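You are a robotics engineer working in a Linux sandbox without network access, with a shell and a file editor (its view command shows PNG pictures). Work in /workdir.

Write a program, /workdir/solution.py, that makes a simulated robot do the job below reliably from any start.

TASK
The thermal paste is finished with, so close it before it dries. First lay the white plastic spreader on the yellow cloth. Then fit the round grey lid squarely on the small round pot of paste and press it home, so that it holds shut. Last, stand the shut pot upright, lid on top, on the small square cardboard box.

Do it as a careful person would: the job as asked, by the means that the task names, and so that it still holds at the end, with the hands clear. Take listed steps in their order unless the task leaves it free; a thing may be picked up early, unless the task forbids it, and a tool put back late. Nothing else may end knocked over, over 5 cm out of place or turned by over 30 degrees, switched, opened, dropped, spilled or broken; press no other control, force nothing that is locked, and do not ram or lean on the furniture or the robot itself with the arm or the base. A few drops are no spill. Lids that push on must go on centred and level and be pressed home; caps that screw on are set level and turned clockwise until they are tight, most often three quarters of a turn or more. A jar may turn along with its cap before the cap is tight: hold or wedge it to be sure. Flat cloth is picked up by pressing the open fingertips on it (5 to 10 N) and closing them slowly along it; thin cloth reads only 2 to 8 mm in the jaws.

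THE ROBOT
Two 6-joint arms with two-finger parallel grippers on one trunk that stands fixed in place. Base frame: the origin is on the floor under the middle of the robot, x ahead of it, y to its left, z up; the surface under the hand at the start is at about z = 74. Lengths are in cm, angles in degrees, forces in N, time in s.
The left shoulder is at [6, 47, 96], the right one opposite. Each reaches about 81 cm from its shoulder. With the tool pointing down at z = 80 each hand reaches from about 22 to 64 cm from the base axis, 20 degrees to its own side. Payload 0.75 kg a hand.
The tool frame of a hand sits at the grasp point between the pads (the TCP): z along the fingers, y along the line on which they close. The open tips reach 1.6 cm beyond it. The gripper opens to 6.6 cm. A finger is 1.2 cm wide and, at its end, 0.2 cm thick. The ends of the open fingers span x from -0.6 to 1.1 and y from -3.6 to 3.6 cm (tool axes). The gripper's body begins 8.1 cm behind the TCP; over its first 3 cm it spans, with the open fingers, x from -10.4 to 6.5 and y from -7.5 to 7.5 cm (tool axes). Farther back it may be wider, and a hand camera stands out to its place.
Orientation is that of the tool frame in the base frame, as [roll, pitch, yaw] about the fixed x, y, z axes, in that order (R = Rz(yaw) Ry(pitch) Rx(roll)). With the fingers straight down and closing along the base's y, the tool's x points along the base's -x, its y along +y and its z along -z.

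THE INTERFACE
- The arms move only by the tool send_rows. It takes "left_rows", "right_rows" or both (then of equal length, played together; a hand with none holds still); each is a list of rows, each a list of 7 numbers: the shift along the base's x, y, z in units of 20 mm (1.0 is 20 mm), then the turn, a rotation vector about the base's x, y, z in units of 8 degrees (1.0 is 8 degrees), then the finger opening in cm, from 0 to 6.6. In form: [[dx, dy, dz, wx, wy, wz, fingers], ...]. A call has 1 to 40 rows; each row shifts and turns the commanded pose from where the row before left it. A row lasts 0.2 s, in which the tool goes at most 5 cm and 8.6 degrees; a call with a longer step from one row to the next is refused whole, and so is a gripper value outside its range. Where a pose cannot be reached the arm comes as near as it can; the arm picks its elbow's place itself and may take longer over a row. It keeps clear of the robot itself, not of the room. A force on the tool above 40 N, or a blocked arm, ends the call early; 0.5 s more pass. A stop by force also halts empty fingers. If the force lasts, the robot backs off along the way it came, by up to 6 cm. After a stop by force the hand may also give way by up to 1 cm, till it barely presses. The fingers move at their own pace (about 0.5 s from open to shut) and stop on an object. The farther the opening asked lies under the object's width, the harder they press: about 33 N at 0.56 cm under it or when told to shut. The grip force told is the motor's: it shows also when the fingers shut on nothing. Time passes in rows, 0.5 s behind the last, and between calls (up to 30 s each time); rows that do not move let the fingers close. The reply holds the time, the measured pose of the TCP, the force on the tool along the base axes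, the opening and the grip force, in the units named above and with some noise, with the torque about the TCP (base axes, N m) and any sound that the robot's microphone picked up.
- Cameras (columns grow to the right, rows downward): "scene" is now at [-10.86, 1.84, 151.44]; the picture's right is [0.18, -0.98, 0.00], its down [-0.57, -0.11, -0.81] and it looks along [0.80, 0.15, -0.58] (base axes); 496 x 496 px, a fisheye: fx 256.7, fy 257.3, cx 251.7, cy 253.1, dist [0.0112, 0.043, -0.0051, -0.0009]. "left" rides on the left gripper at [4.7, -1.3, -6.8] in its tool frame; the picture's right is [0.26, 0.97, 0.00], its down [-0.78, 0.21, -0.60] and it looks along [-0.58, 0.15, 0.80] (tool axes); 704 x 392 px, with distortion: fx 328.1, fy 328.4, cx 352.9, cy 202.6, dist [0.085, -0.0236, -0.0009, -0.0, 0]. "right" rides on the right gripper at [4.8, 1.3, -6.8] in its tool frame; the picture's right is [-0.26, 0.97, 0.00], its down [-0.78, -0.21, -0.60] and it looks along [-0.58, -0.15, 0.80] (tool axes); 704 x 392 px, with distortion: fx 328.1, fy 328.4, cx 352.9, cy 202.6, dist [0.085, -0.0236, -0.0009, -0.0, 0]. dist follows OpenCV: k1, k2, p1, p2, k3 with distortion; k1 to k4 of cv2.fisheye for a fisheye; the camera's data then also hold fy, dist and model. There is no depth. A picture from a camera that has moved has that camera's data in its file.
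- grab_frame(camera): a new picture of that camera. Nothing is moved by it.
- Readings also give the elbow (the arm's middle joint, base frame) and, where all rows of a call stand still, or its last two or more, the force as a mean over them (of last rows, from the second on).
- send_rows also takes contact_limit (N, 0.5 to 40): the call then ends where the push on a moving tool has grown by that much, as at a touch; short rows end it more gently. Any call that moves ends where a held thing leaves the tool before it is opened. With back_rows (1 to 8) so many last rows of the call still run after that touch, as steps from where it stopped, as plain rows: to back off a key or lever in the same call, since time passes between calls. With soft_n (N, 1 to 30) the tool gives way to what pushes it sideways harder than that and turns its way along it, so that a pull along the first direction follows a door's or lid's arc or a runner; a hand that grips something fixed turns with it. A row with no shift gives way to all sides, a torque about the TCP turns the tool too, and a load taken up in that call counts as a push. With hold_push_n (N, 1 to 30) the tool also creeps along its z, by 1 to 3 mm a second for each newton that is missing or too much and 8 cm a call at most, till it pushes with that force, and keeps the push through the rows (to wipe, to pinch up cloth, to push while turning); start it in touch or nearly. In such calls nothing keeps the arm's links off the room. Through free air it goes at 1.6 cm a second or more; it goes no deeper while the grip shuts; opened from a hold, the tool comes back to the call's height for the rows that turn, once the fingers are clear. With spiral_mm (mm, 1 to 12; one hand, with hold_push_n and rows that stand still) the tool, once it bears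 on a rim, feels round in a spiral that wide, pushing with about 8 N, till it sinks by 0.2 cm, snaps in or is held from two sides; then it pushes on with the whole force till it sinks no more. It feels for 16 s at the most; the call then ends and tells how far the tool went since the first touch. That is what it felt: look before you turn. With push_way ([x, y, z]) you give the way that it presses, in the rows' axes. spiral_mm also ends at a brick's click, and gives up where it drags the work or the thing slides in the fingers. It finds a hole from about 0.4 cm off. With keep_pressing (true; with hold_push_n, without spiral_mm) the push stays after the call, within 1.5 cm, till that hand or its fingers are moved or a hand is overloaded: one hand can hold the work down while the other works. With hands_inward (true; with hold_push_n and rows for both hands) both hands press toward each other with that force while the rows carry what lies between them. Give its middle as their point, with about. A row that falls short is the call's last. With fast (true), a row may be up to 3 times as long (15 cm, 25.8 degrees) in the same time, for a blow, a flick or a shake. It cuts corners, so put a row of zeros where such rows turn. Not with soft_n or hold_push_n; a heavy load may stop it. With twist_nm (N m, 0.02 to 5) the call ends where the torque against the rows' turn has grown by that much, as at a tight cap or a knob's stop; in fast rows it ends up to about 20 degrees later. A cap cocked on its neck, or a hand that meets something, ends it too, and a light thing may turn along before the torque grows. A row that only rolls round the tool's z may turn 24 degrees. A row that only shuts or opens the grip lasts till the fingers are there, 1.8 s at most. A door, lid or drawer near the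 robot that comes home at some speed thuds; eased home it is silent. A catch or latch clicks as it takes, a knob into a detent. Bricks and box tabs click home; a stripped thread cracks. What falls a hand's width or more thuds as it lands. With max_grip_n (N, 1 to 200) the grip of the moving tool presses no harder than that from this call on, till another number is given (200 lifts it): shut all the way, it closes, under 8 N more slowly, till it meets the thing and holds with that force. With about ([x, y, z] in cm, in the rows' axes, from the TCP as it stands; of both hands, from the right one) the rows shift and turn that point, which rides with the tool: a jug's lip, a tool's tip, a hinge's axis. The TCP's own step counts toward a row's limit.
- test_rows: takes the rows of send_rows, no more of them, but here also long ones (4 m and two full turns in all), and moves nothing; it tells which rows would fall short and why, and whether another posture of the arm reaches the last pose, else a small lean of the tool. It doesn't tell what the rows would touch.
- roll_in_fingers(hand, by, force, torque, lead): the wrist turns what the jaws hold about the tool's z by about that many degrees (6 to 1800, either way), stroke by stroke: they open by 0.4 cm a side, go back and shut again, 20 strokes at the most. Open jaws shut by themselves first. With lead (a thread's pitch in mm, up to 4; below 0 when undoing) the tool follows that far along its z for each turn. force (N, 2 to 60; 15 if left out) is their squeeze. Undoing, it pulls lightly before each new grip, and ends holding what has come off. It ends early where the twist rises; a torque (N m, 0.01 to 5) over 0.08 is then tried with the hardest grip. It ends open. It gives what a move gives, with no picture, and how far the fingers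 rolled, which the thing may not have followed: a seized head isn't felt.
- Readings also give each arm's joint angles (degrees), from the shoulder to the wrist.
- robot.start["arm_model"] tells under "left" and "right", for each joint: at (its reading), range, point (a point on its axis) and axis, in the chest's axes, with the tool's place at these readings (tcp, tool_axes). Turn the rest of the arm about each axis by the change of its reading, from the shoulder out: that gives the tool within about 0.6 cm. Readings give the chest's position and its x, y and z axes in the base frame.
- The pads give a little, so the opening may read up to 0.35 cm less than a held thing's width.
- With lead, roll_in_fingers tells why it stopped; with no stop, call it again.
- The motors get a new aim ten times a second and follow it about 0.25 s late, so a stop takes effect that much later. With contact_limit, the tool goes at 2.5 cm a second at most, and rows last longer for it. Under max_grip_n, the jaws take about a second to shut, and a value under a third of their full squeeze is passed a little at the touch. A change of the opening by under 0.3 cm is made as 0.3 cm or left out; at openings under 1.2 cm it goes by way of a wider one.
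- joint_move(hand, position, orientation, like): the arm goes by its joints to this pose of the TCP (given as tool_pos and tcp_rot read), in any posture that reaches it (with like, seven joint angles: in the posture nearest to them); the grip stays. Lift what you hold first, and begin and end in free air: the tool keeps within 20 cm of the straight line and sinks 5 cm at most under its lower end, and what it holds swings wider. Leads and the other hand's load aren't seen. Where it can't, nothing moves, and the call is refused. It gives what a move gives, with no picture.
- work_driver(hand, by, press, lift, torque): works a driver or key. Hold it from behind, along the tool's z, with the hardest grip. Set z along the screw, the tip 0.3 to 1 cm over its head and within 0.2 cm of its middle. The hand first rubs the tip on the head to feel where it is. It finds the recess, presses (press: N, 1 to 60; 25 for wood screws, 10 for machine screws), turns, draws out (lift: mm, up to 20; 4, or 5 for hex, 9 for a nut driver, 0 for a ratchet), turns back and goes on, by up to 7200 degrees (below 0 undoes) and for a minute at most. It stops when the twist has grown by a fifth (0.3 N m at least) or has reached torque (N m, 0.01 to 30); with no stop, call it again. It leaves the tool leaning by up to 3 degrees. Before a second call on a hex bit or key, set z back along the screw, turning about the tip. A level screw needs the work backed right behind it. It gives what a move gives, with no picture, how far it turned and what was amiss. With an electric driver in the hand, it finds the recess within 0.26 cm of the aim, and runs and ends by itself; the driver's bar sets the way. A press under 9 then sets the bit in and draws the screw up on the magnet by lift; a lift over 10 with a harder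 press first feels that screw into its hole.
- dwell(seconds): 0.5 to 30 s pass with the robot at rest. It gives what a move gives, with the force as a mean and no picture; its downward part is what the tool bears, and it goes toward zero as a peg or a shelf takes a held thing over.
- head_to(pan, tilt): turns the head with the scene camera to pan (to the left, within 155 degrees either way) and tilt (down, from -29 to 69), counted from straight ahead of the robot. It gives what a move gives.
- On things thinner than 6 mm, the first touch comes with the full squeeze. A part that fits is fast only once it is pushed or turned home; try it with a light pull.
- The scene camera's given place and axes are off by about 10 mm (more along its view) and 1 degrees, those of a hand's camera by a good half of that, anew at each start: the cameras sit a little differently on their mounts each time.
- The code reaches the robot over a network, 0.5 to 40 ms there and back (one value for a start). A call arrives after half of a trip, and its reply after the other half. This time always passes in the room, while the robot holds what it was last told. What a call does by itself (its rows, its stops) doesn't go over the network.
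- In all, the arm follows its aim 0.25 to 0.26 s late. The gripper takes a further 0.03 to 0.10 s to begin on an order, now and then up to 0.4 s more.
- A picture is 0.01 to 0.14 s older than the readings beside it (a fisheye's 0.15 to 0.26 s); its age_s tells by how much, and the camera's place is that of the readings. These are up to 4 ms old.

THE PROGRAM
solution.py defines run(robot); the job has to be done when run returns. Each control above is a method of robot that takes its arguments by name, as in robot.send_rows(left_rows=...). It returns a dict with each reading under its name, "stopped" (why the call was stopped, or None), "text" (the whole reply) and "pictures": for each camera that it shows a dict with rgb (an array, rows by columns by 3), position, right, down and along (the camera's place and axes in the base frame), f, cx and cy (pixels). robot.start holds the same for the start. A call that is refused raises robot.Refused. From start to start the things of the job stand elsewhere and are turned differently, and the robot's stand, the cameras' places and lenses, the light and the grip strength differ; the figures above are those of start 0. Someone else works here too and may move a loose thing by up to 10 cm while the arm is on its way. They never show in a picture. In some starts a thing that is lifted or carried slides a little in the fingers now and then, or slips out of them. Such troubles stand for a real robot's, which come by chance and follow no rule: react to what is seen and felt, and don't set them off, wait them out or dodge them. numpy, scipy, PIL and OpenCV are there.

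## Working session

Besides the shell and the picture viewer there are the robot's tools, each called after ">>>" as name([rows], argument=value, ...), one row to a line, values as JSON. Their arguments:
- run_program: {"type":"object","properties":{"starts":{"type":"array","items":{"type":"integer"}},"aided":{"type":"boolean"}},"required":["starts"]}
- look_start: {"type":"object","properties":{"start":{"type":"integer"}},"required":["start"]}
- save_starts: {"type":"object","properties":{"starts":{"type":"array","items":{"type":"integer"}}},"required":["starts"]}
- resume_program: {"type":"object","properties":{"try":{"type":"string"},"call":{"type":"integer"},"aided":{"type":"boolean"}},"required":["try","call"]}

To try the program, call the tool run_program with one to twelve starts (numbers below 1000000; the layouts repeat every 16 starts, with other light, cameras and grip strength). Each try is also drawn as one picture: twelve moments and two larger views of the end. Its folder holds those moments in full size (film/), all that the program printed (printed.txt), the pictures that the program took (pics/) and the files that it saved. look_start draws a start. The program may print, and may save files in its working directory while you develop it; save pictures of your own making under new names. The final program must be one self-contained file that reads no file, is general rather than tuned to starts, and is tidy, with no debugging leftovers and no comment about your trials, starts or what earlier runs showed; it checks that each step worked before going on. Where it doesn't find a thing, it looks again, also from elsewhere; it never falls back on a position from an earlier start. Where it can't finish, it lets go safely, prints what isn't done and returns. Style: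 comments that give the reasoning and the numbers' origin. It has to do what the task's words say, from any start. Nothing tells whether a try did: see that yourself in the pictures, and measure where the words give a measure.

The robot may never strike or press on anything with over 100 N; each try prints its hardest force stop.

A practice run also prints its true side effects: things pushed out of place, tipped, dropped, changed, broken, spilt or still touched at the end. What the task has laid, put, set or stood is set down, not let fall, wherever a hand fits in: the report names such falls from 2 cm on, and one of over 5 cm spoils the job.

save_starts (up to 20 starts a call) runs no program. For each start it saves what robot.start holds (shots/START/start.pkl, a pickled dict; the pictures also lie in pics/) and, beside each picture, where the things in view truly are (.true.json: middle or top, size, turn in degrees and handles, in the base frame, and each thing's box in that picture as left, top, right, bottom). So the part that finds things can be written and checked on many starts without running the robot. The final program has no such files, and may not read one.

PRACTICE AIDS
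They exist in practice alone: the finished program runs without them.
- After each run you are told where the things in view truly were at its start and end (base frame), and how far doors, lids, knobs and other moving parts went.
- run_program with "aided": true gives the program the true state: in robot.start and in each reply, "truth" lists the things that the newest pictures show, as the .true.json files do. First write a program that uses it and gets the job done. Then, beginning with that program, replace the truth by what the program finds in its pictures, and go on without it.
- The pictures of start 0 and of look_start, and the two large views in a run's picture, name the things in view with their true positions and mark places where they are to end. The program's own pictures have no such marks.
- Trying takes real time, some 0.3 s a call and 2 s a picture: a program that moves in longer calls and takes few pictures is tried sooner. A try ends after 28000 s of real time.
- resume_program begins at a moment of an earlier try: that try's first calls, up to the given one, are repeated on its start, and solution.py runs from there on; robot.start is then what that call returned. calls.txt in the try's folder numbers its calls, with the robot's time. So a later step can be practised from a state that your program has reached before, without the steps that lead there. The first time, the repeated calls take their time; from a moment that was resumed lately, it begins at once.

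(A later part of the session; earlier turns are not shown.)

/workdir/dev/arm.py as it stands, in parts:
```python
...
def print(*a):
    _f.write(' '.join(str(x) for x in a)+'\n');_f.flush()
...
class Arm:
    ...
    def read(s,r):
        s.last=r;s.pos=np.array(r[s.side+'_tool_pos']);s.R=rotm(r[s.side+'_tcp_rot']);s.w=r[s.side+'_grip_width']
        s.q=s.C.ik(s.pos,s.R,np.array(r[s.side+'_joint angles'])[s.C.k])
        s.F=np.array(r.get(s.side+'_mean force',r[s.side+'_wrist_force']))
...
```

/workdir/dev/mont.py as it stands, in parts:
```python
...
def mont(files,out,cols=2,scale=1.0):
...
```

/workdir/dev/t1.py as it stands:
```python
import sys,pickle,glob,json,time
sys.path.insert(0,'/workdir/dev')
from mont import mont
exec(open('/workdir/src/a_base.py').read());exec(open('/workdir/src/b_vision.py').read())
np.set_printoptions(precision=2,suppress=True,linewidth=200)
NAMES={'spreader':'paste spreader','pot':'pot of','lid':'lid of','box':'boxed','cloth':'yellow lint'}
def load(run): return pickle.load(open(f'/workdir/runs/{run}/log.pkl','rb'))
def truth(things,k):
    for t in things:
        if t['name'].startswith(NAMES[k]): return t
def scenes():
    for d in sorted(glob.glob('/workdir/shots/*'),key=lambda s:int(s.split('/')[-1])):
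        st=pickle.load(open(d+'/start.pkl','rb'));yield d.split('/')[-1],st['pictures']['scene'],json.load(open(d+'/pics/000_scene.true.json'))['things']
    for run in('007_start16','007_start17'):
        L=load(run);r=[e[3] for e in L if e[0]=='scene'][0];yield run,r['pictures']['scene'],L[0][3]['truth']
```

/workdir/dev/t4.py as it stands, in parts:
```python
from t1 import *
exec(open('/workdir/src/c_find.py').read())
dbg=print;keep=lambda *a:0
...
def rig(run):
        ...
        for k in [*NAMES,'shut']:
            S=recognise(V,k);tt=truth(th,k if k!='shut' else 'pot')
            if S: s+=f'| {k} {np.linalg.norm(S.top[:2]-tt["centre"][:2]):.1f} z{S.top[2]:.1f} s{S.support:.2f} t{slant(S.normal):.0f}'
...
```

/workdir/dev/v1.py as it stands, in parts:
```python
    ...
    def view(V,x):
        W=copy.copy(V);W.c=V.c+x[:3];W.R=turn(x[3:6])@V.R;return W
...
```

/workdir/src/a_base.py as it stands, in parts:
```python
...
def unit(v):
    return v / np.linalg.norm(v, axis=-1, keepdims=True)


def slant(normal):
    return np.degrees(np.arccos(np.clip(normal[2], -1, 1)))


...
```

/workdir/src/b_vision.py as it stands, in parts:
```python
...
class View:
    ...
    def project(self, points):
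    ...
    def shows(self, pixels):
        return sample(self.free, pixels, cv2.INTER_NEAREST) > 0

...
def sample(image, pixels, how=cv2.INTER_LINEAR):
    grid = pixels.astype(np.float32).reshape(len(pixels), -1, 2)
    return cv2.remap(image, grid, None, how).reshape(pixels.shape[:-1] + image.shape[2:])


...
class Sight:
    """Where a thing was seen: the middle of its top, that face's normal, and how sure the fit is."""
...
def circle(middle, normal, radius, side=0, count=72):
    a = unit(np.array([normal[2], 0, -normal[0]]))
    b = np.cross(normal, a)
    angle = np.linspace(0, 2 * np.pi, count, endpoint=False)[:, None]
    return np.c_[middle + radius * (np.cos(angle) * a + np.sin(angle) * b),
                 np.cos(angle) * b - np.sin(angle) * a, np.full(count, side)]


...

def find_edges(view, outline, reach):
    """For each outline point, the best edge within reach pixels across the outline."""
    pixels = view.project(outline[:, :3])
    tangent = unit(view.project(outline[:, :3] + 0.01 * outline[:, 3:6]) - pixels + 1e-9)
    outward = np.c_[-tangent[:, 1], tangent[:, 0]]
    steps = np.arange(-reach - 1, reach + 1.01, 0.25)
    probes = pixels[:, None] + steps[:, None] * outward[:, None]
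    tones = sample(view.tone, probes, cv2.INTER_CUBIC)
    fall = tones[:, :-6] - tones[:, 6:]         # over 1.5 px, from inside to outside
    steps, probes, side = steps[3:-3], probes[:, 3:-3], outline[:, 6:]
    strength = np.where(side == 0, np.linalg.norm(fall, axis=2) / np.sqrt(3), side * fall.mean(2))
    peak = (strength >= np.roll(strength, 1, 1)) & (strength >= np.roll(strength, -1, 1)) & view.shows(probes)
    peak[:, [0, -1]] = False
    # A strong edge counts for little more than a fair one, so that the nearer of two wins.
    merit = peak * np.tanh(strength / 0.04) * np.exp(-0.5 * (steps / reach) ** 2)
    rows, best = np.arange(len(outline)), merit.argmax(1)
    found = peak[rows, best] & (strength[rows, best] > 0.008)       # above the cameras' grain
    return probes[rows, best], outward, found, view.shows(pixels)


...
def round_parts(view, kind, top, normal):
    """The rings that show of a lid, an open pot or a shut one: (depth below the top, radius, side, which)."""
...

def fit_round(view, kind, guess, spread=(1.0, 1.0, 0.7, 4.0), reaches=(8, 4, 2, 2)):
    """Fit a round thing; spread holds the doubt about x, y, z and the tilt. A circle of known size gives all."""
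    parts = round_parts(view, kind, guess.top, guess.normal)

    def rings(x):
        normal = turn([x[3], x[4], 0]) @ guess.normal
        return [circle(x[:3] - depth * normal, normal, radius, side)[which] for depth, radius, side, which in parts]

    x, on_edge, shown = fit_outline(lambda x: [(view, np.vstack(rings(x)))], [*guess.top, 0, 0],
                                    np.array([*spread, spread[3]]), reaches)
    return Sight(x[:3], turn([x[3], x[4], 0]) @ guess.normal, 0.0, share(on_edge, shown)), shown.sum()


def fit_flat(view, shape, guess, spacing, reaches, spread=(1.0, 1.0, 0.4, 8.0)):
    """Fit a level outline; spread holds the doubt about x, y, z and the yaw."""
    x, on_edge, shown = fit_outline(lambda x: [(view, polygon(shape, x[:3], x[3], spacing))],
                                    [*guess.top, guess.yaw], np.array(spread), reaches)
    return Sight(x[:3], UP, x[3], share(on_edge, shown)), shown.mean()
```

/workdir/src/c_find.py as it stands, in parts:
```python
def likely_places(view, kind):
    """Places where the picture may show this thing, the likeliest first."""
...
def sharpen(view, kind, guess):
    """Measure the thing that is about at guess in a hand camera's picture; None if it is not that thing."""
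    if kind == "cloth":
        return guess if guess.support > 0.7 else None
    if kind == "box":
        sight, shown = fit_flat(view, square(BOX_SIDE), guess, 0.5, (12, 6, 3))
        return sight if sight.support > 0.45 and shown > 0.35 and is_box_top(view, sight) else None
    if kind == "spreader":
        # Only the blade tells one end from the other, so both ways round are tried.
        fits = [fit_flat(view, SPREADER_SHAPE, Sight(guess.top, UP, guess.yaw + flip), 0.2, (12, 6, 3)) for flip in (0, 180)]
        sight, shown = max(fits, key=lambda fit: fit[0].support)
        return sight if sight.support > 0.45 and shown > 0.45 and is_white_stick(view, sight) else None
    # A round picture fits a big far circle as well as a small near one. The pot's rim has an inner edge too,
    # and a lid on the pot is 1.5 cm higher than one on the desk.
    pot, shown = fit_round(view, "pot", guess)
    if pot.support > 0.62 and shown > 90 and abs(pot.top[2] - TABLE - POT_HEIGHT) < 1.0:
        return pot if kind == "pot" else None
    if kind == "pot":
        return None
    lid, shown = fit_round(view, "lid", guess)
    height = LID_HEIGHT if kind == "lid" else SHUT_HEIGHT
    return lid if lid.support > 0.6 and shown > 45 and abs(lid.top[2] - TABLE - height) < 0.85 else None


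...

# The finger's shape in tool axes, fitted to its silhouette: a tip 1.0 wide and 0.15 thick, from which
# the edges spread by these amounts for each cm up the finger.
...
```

```bash
cd /workdir; python3 - <<'E'
s=open('src/c_find.py').read()
a=s.index("    # A round picture fits a big far");b=s.index("# The finger's shape")
s=s[:a]+'''    # A picture of a circle fits a big far one as well as a small near one, so what shows a lid's outline is
    # first tried as the pot, which alone has a second edge inside its rim.
    nearer = 1.0 if kind == "pot" else POT_RADIUS / LID_RADIUS
    pot, shown = fit_round(view, "pot", Sight(view.place + nearer * (guess.top - view.place), UP))
    is_pot = pot.support > 0.7 and shown > 80
    if kind == "pot":
        return pot if is_pot and abs(pot.top[2] - TABLE - POT_HEIGHT) < 1.2 else None
    lid, shown = fit_round(view, "lid", guess)
    # A lid on the pot is 1.5 cm higher than one on the desk.
    height = LID_HEIGHT if kind == "lid" else SHUT_HEIGHT
    fits = lid.support > 0.75 and shown > 45 and abs(lid.top[2] - TABLE - height) < 0.85
    return lid if fits and not is_pot and is_plain_grey(view, lid) else None


def is_plain_grey(view, sight):
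    """The lid's top has no print and little colour; only soft shadows cross it."""
    pixels = view.project(circle(sight.top, sight.normal, 1.3, count=120)[:, :3])
    tones = sample(view.tone, pixels)[view.shows(pixels)]
    if len(tones) < 30:
        return False
    mean = tones.mean(0)
    return abs(np.diff(tones, axis=0)).mean() < 0.012 and np.ptp(mean) < 0.2 * mean.max()


def recognise(view, kind, near):
    """The thing in a hand camera's picture, as far from near as someone may have moved it and a guess may be off."""
    guesses = [guess for guess in likely_places(view, kind) if np.linalg.norm((guess.top - near)[:2]) < 15]
    for guess in guesses[:4]:
        sight = sharpen(view, kind, guess)
        if sight:
            return sight
    return None


'''+s[b:]
open('src/c_find.py','w').write(s)
s=open('dev/t4.py').read()
s=s.replace("S=recognise(V,k);tt=truth(th,k if k!='shut' else 'pot')","tt=truth(th,k if k!='shut' else 'pot');S=recognise(V,k,np.array(tt['centre']))")
open('dev/t4.py','w').write(s)
E
cat > dev/t5.py <<'E'
from t4 import *
ims=[]
for run in ['007_start16','007_start17','009_start6','009_start9']:
  for i,t,V,th in rig(run):
    if t!='pot of':continue
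    S=recognise(V,'pot',np.array(truth(th,'pot')['centre']))
    if not S: print(run,i,'none');continue
    parts=round_parts(V,'pot',S.top,S.normal);o=[]
    k=600/(np.ptp(V.project(circle(S.top,UP,2.9)[:,:3]),axis=0).max());c=V.project(S.top-.6*UP)
    im=cv2.warpAffine(V.rgb[...,::-1].astype(np.uint8),np.array([[k,0,300-k*c[0]],[0,k,300-k*c[1]]]),(600,600),flags=cv2.INTER_CUBIC)
    for d,r,side,w in parts:
        R=circle(S.top-d*S.normal,S.normal,r,side)[w]
        if not len(R):continue
        e,n,f,sh=find_edges(V,R,3);px=V.project(R[:,:3]);m=((e-px)*n).sum(1)
        sc=((V.project(circle(S.top-d*S.normal,S.normal,r+.01,side)[w][:,:3])-px)*n).sum(1)*100
        o.append('%.3f±%.3f n%d'%(np.median((m/sc)[f]),np.std((m/sc)[f]),len(R)))
        for p in px: cv2.circle(im,tuple(((p-c)*k+300).round().astype(int).tolist()),2,(0,0,255),-1)
    print(run,i,'%.1f'%np.linalg.norm(V.place-S.top),o,round(S.support,2));ims.append(im)
mont(ims[:12],'/workdir/pics/m.png',4,.7)
E
cd dev; python3 t5.py
```

```text
calib [-0.57  0.61 -0.01 -0.31 -0.09 -0.16] 1.0
007_start16 23 20.7 ['0.000±0.017 n72', '0.000±0.010 n72', '0.000±0.011 n26'] 0.95
007_start16 25 14.1 ['0.000±0.017 n72', '-0.010±0.010 n72', '0.023±0.029 n27'] 0.89
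007_start16 27 none
calib [-0.11  0.54  0.26 -0.11  0.02 -0.11] 1.0
007_start17 23 20.8 ['0.000±0.015 n72', '0.000±0.007 n72', '0.000±0.060 n27'] 0.93
007_start17 25 14.1 ['-0.011±0.015 n72', '0.000±0.010 n72', '0.023±0.024 n27'] 0.91
007_start17 27 10.0 ['-0.009±0.008 n72', '0.008±0.012 n72', '0.008±0.010 n22'] 0.98
calib [-0.21 -0.36 -0.26 -0.17 -0.05  0.09] 1.0
009_start6 12 13.2 ['-0.009±0.018 n72', '0.000±0.009 n72', '0.010±0.017 n26'] 0.98
009_start6 14 19.1 ['0.000±0.016 n72', '0.000±0.011 n72', '0.000±0.048 n27'] 1.0
009_start6 16 12.8 ['-0.009±0.014 n72', '0.000±0.010 n72', '0.010±0.014 n26'] 0.98
009_start6 18 none
009_start6 20 12.9 ['-0.005±0.011 n72', '0.000±0.010 n72', '0.010±0.023 n26'] 0.94
009_start6 22 none
009_start6 24 11.9 ['0.000±0.015 n72', '0.000±0.007 n72', '0.000±0.006 n6'] 0.98
calib [-0.16  0.55 -0.57 -0.43 -0.02  0.29] 1.0
009_start9 12 13.8 ['0.000±0.014 n72', '0.000±0.010 n72', '0.021±0.043 n26'] 0.89
009_start9 14 19.4 ['0.000±0.016 n72', '-0.014±0.009 n72', '0.000±0.048 n27'] 0.89
009_start9 16 13.7 ['0.000±0.016 n72', '0.000±0.010 n72', '0.011±0.010 n26'] 0.99
009_start9 18 13.2 ['0.000±0.010 n72', '0.000±0.009 n72', '0.020±0.020 n26'] 0.97
009_start9 20 13.4 ['0.000±0.021 n72', '0.000±0.011 n72', '0.016±0.018 n26'] 0.96
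009_start9 22 13.3 ['0.000±0.011 n72', '-0.009±0.013 n72', '0.029±0.053 n29'] 0.91
009_start9 24 11.9 ['0.000±0.012 n72', '0.000±0.010 n72', '0.000±0.006 n10'] 0.98
```

View /workdir/pics/m.png

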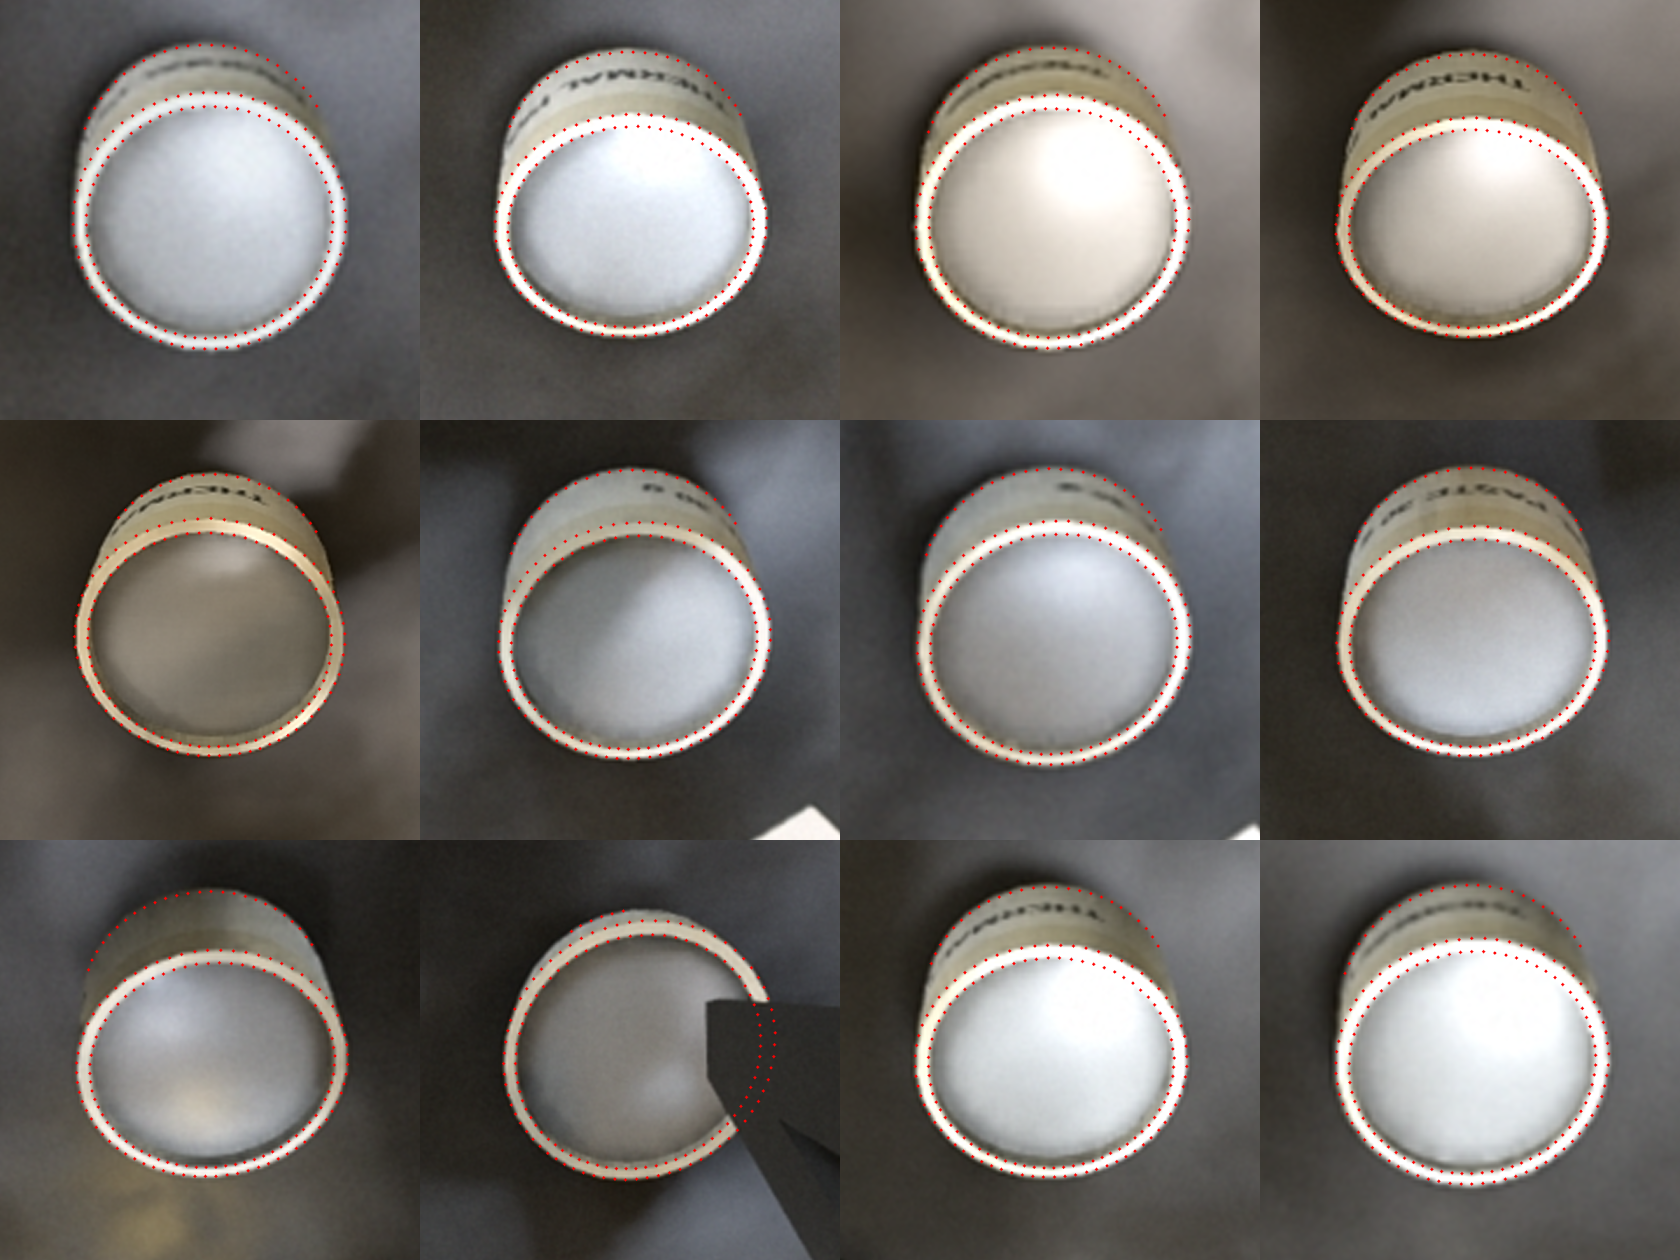

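```bash
cd /workdir; python3 - <<'E'
s=open('src/c_find.py').read()
s=s.replace('''    nearer = 1.0 if kind == "pot" else POT_RADIUS / LID_RADIUS
    pot, shown = fit_round(view, "pot", Sight(view.place + nearer * (guess.top - view.place), UP))
''','''    pot, shown = best_round(view, "pot", guess, 1.0 if kind == "pot" else POT_RADIUS / LID_RADIUS)
''').replace('''    lid, shown = fit_round(view, "lid", guess)
''','''    lid, shown = best_round(view, "lid", guess, 1.0)
''').replace('''def is_plain_grey''','''def best_round(view, kind, guess, nearer):
    """The best of a few fits that start at different distances on the line of sight; the rings lie close together."""
    fits = []
    for factor, reaches in ((1.0, (8, 4, 2, 2)), (0.94, (5, 3, 2, 2)), (1.06, (5, 3, 2, 2))):
        start = Sight(view.place + factor * nearer * (guess.top - view.place), guess.normal)
        fits.append(fit_round(view, kind, start, reaches=reaches))
        if fits[-1][0].support > 0.88:
            break
    return max(fits, key=lambda fit: fit[0].support)


def is_plain_grey''')
open('src/c_find.py','w').write(s)
E
cd dev; python3 t5.py | grep none; cat > t6.py <<'E'
from t4 import *
for run,idx in (('007_start16',27),('009_start6',18),('009_start6',22)):
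  for i,t,V,th in rig(run):
    if i==idx:
        print(truth(th,'pot')['centre'])
        for g in likely_places(V,'pot'):
            S,n=best_round(V,'pot',g,1);print(g.top,round(g.support,2),S.top,S.support,slant(S.normal),n)
E
python3 t6.py; python3 t4.py 007_start16 007_start17 009_start6 009_start9 | awk 'length>14' | grep -E "[a-z] ([2-9]|[0-9][0-9])\.[0-9] z|shut|s0\.[0-7]"
```

```text
009_start6 18 none
009_start6 22 none
calib [-0.57  0.61 -0.01 -0.31 -0.09 -0.16] 1.0
[33.4, -22.6, 74.9]
[ 34.  -22.   75.8] 0.75 [ 33.6  -22.14  76.16] 0.9700598802395209 1.4393362474324654 167
[ 33.17 -22.67  75.8 ] 0.38 [ 33.23 -22.54  75.84] 0.2787878787878788 9.249686958096978 165
[ 30.5 -20.5  75.8] 0.28 [ 30.33 -20.75  76.  ] 0.17557251908396945 2.6845983934851927 131
[ 29.83 -21.67  75.8 ] 0.26 [ 29.89 -21.81  76.23] 0.1702127659574468 9.866009799564782 94
[ 33.   -21.67  75.8 ] 0.25 [ 33.01 -21.8   76.11] 0.1566265060240964 5.13677609724413 166
calib [-0.21 -0.36 -0.26 -0.17 -0.05  0.09] 1.0
[32.9, -16.3, 74.9]
[ 32.83 -15.83  75.8 ] 0.87 [ 32.74 -15.62  75.44] 0.4411764705882353 11.767878284295639 170
[ 32.67 -14.83  75.8 ] 0.78 [ 32.68 -15.07  75.91] 0.52046783625731 8.73352561357074 171
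[ 36.67 -18.83  75.8 ] 0.4 [ 36.55 -18.8   76.17] 0.2621951219512195 2.077562425281736 164
[ 30.  -12.5  75.8] 0.37 [ 30.31 -12.76  76.02] 0.20809248554913296 1.1097195356298954 173
[19.17 -2.83 75.8 ] 0.36 [17.47 -0.61 74.54] 0.26136363636363635 1.3835839211025502 176
calib [-0.21 -0.36 -0.26 -0.17 -0.05  0.09] 1.0
[32.9, -16.3, 74.9]
[ 33.5  -15.67  75.8 ] 0.78 [ 33.26 -15.83  76.16] 0.6127167630057804 5.373630002724416 173
[ 34.17 -14.83  75.8 ] 0.69 [ 33.7  -15.4   76.17] 0.5202312138728323 5.428269509008791 173
[ 32.33 -16.67  75.8 ] 0.54 [ 33.02 -15.99  74.78] 0.3179190751445087 4.600755898002931 173
[69.83 16.83 75.8 ] 0.44 [65.56 13.56 76.64] 0.5056179775280899 4.01578837755433 178
[68.33  7.33 75.8 ] 0.43 [66.68  6.41 75.63] 0.4576271186440678 16.104089920880224 177
6 survey   | pot 1.0 z76.0 s0.91 t3| lid 1.2 z75.2 s1.00 t2| box 4.5 z82.9 s0.65 t0
18 spreader | spreader 0.6 z74.1 s0.74 t0
20 spreader | spreader 0.5 z74.4 s0.71 t0
37 box      | box 0.1 z83.9 s0.73 t0
39 box      | box 0.4 z83.4 s0.72 t0
12 pot of   | spreader 0.2 z75.0 s0.60 t0| pot 0.5 z76.4 s0.98 t1
20 pot of   | spreader 0.2 z74.9 s0.77 t0| pot 0.7 z76.3 s0.94 t1
22 pot of   | spreader 0.3 z75.1 s0.66 t0
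24 pot of   | spreader 0.3 z74.8 s0.59 t0| pot 0.6 z76.2 s0.98 t1| lid 0.7 z74.6 s0.97 t1
32 lid of   | spreader 3.1 z75.1 s0.60 t0| pot 1.3 z76.4 s0.93 t1| lid 0.6 z74.8 s1.00 t2
36 lid of   | lid 0.3 z75.2 s1.00 t2| box 3.5 z83.3 s0.61 t0
71 over     | spreader 0.1 z75.1 s0.71 t0
75 over     | spreader 0.2 z74.9 s0.67 t0
85 over     | spreader 0.2 z74.9 s0.59 t0
91 over     | spreader 0.2 z74.9 s0.63 t0
20 pot of   | spreader 2.4 z74.5 s0.73 t0| pot 0.4 z76.2 s0.96 t1
32 lid of   | spreader 0.8 z74.1 s0.55 t0| lid 0.3 z74.7 s1.00 t1
```

```bash
cd /workdir; python3 - <<'E'
s=open('src/c_find.py').read()
a=s.index("def best_round");b=s.index("def is_plain_grey")
s=s[:a]+s[b:]
s=s.replace('''    pot, shown = best_round(view, "pot", guess, 1.0 if kind == "pot" else POT_RADIUS / LID_RADIUS)
''','''    nearer = 1.0 if kind == "pot" else POT_RADIUS / LID_RADIUS
    pot, shown = seek_round(view, "pot", Sight(view.place + nearer * (guess.top - view.place), UP))
''').replace('''best_round(view, "lid", guess, 1.0)''','''seek_round(view, "lid", guess)''')
open('src/c_find.py','w').write(s)
s=open('src/b_vision.py').read()
s=s.replace('''    steps, probes, side = steps[3:-3], probes[:, 3:-3], outline[:, 6:]
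    strength = np.where(side == 0, np.linalg.norm(fall, axis=2) / np.sqrt(3), side * fall.mean(2))
''','''    steps, probes, strength = steps[3:-3], probes[:, 3:-3], edge_strength(fall, outline[:, 6:])
''').replace('''def find_edges(view, outline, reach):
    """For each outline point, the best edge within reach pixels across the outline."""
    pixels = view.project(outline[:, :3])
    tangent = unit(view.project(outline[:, :3] + 0.01 * outline[:, 3:6]) - pixels + 1e-9)
    outward = np.c_[-tangent[:, 1], tangent[:, 0]]
''','''def trace(view, outline):
    """An outline's pixels, and the picture's direction out of it at each."""
    pixels = view.project(outline[:, :3])
    tangent = unit(view.project(outline[:, :3] + 0.01 * outline[:, 3:6]) - pixels + 1e-9)
    return pixels, np.c_[-tangent[:, 1], tangent[:, 0]]


def edge_strength(fall, side):
    return np.where(side == 0, np.linalg.norm(fall, axis=-1) / np.sqrt(3), side * fall.mean(-1))


def find_edges(view, outline, reach):
    """For each outline point, the best edge within reach pixels across the outline."""
    pixels, outward = trace(view, outline)
''')
s=s.replace('''def fit_round(view, kind, guess, spread=(1.0, 1.0, 0.7, 4.0), reaches=(8, 4, 2, 2)):''','''def fit_round(view, kind, guess, spread=(1.0, 1.0, 0.7, 4.0), reaches=(4, 3, 2, 2)):''')
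s=s.replace('''def fit_flat(''','''def seek_round(view, kind, guess, within=0.8, sizes=(0.92, 0.96, 1.0, 1.04, 1.08), **doubts):
    """Like fit_round, from a rougher guess. The rings lie so close together that a fit could catch on the
    wrong one, so all shifts within so many cm and all sizes are tried in the picture first."""
    outline = np.vstack([circle(guess.top - depth * guess.normal, guess.normal, radius, side)[which]
                         for depth, radius, side, which in round_parts(view, kind, guess.top, guess.normal)])
    pixels, outward = trace(view, outline[::2])
    middle = view.project(guess.top)
    per_cm = (view.project(guess.top + 0.1 * view.axes.T[:2]) - middle) / 0.1
    span = np.arange(0, within * per_cm[0, 0], 1.5)
    shifts = np.stack(np.meshgrid(*[np.r_[-span[:0:-1], span]] * 2), -1).reshape(-1, 1, 2)
    scores = []
    for size in sizes:
        spots = middle + size * (pixels - middle) + shifts
        fall = sample(view.tone, spots - 1.2 * outward) - sample(view.tone, spots + 1.2 * outward)
        scores.append((np.tanh(edge_strength(fall, outline[::2, 6]) / 0.05) * view.shows(spots)).sum(1))
    size, shift = np.unravel_index(np.argmax(scores), np.shape(scores))
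    top = guess.top + view.axes[:, :2] @ np.linalg.solve(per_cm.T, shifts[shift, 0])
    return fit_round(view, kind, Sight(view.place + (top - view.place) / sizes[size], guess.normal), **doubts)


def fit_flat(''')
open('src/b_vision.py','w').write(s)
E
cd dev; python3 t5.py | grep -c " n72"; python3 t5.py | grep none;  python3 t4.py 007_start16 007_start17 009_start6 009_start9 > /tmp/o.txt; grep -E "^[0-9]+ (lid of|pot of)" /tmp/o.txt | sed -E 's/\| spreader[^|]*//' | awk '{k=$2; if (index($0,"| " k)==0) print "MISS",$0}';  grep -E "(lid|pot) ([2-9]|[0-9][0-9])\.[0-9] z|shut|^2\.|^[0-9]\.[0-9]+$" /tmp/o.txt
```

```text
20
1.1233105659484863
1.1335937976837158
2.7618744373321533
2.55979585647583
```

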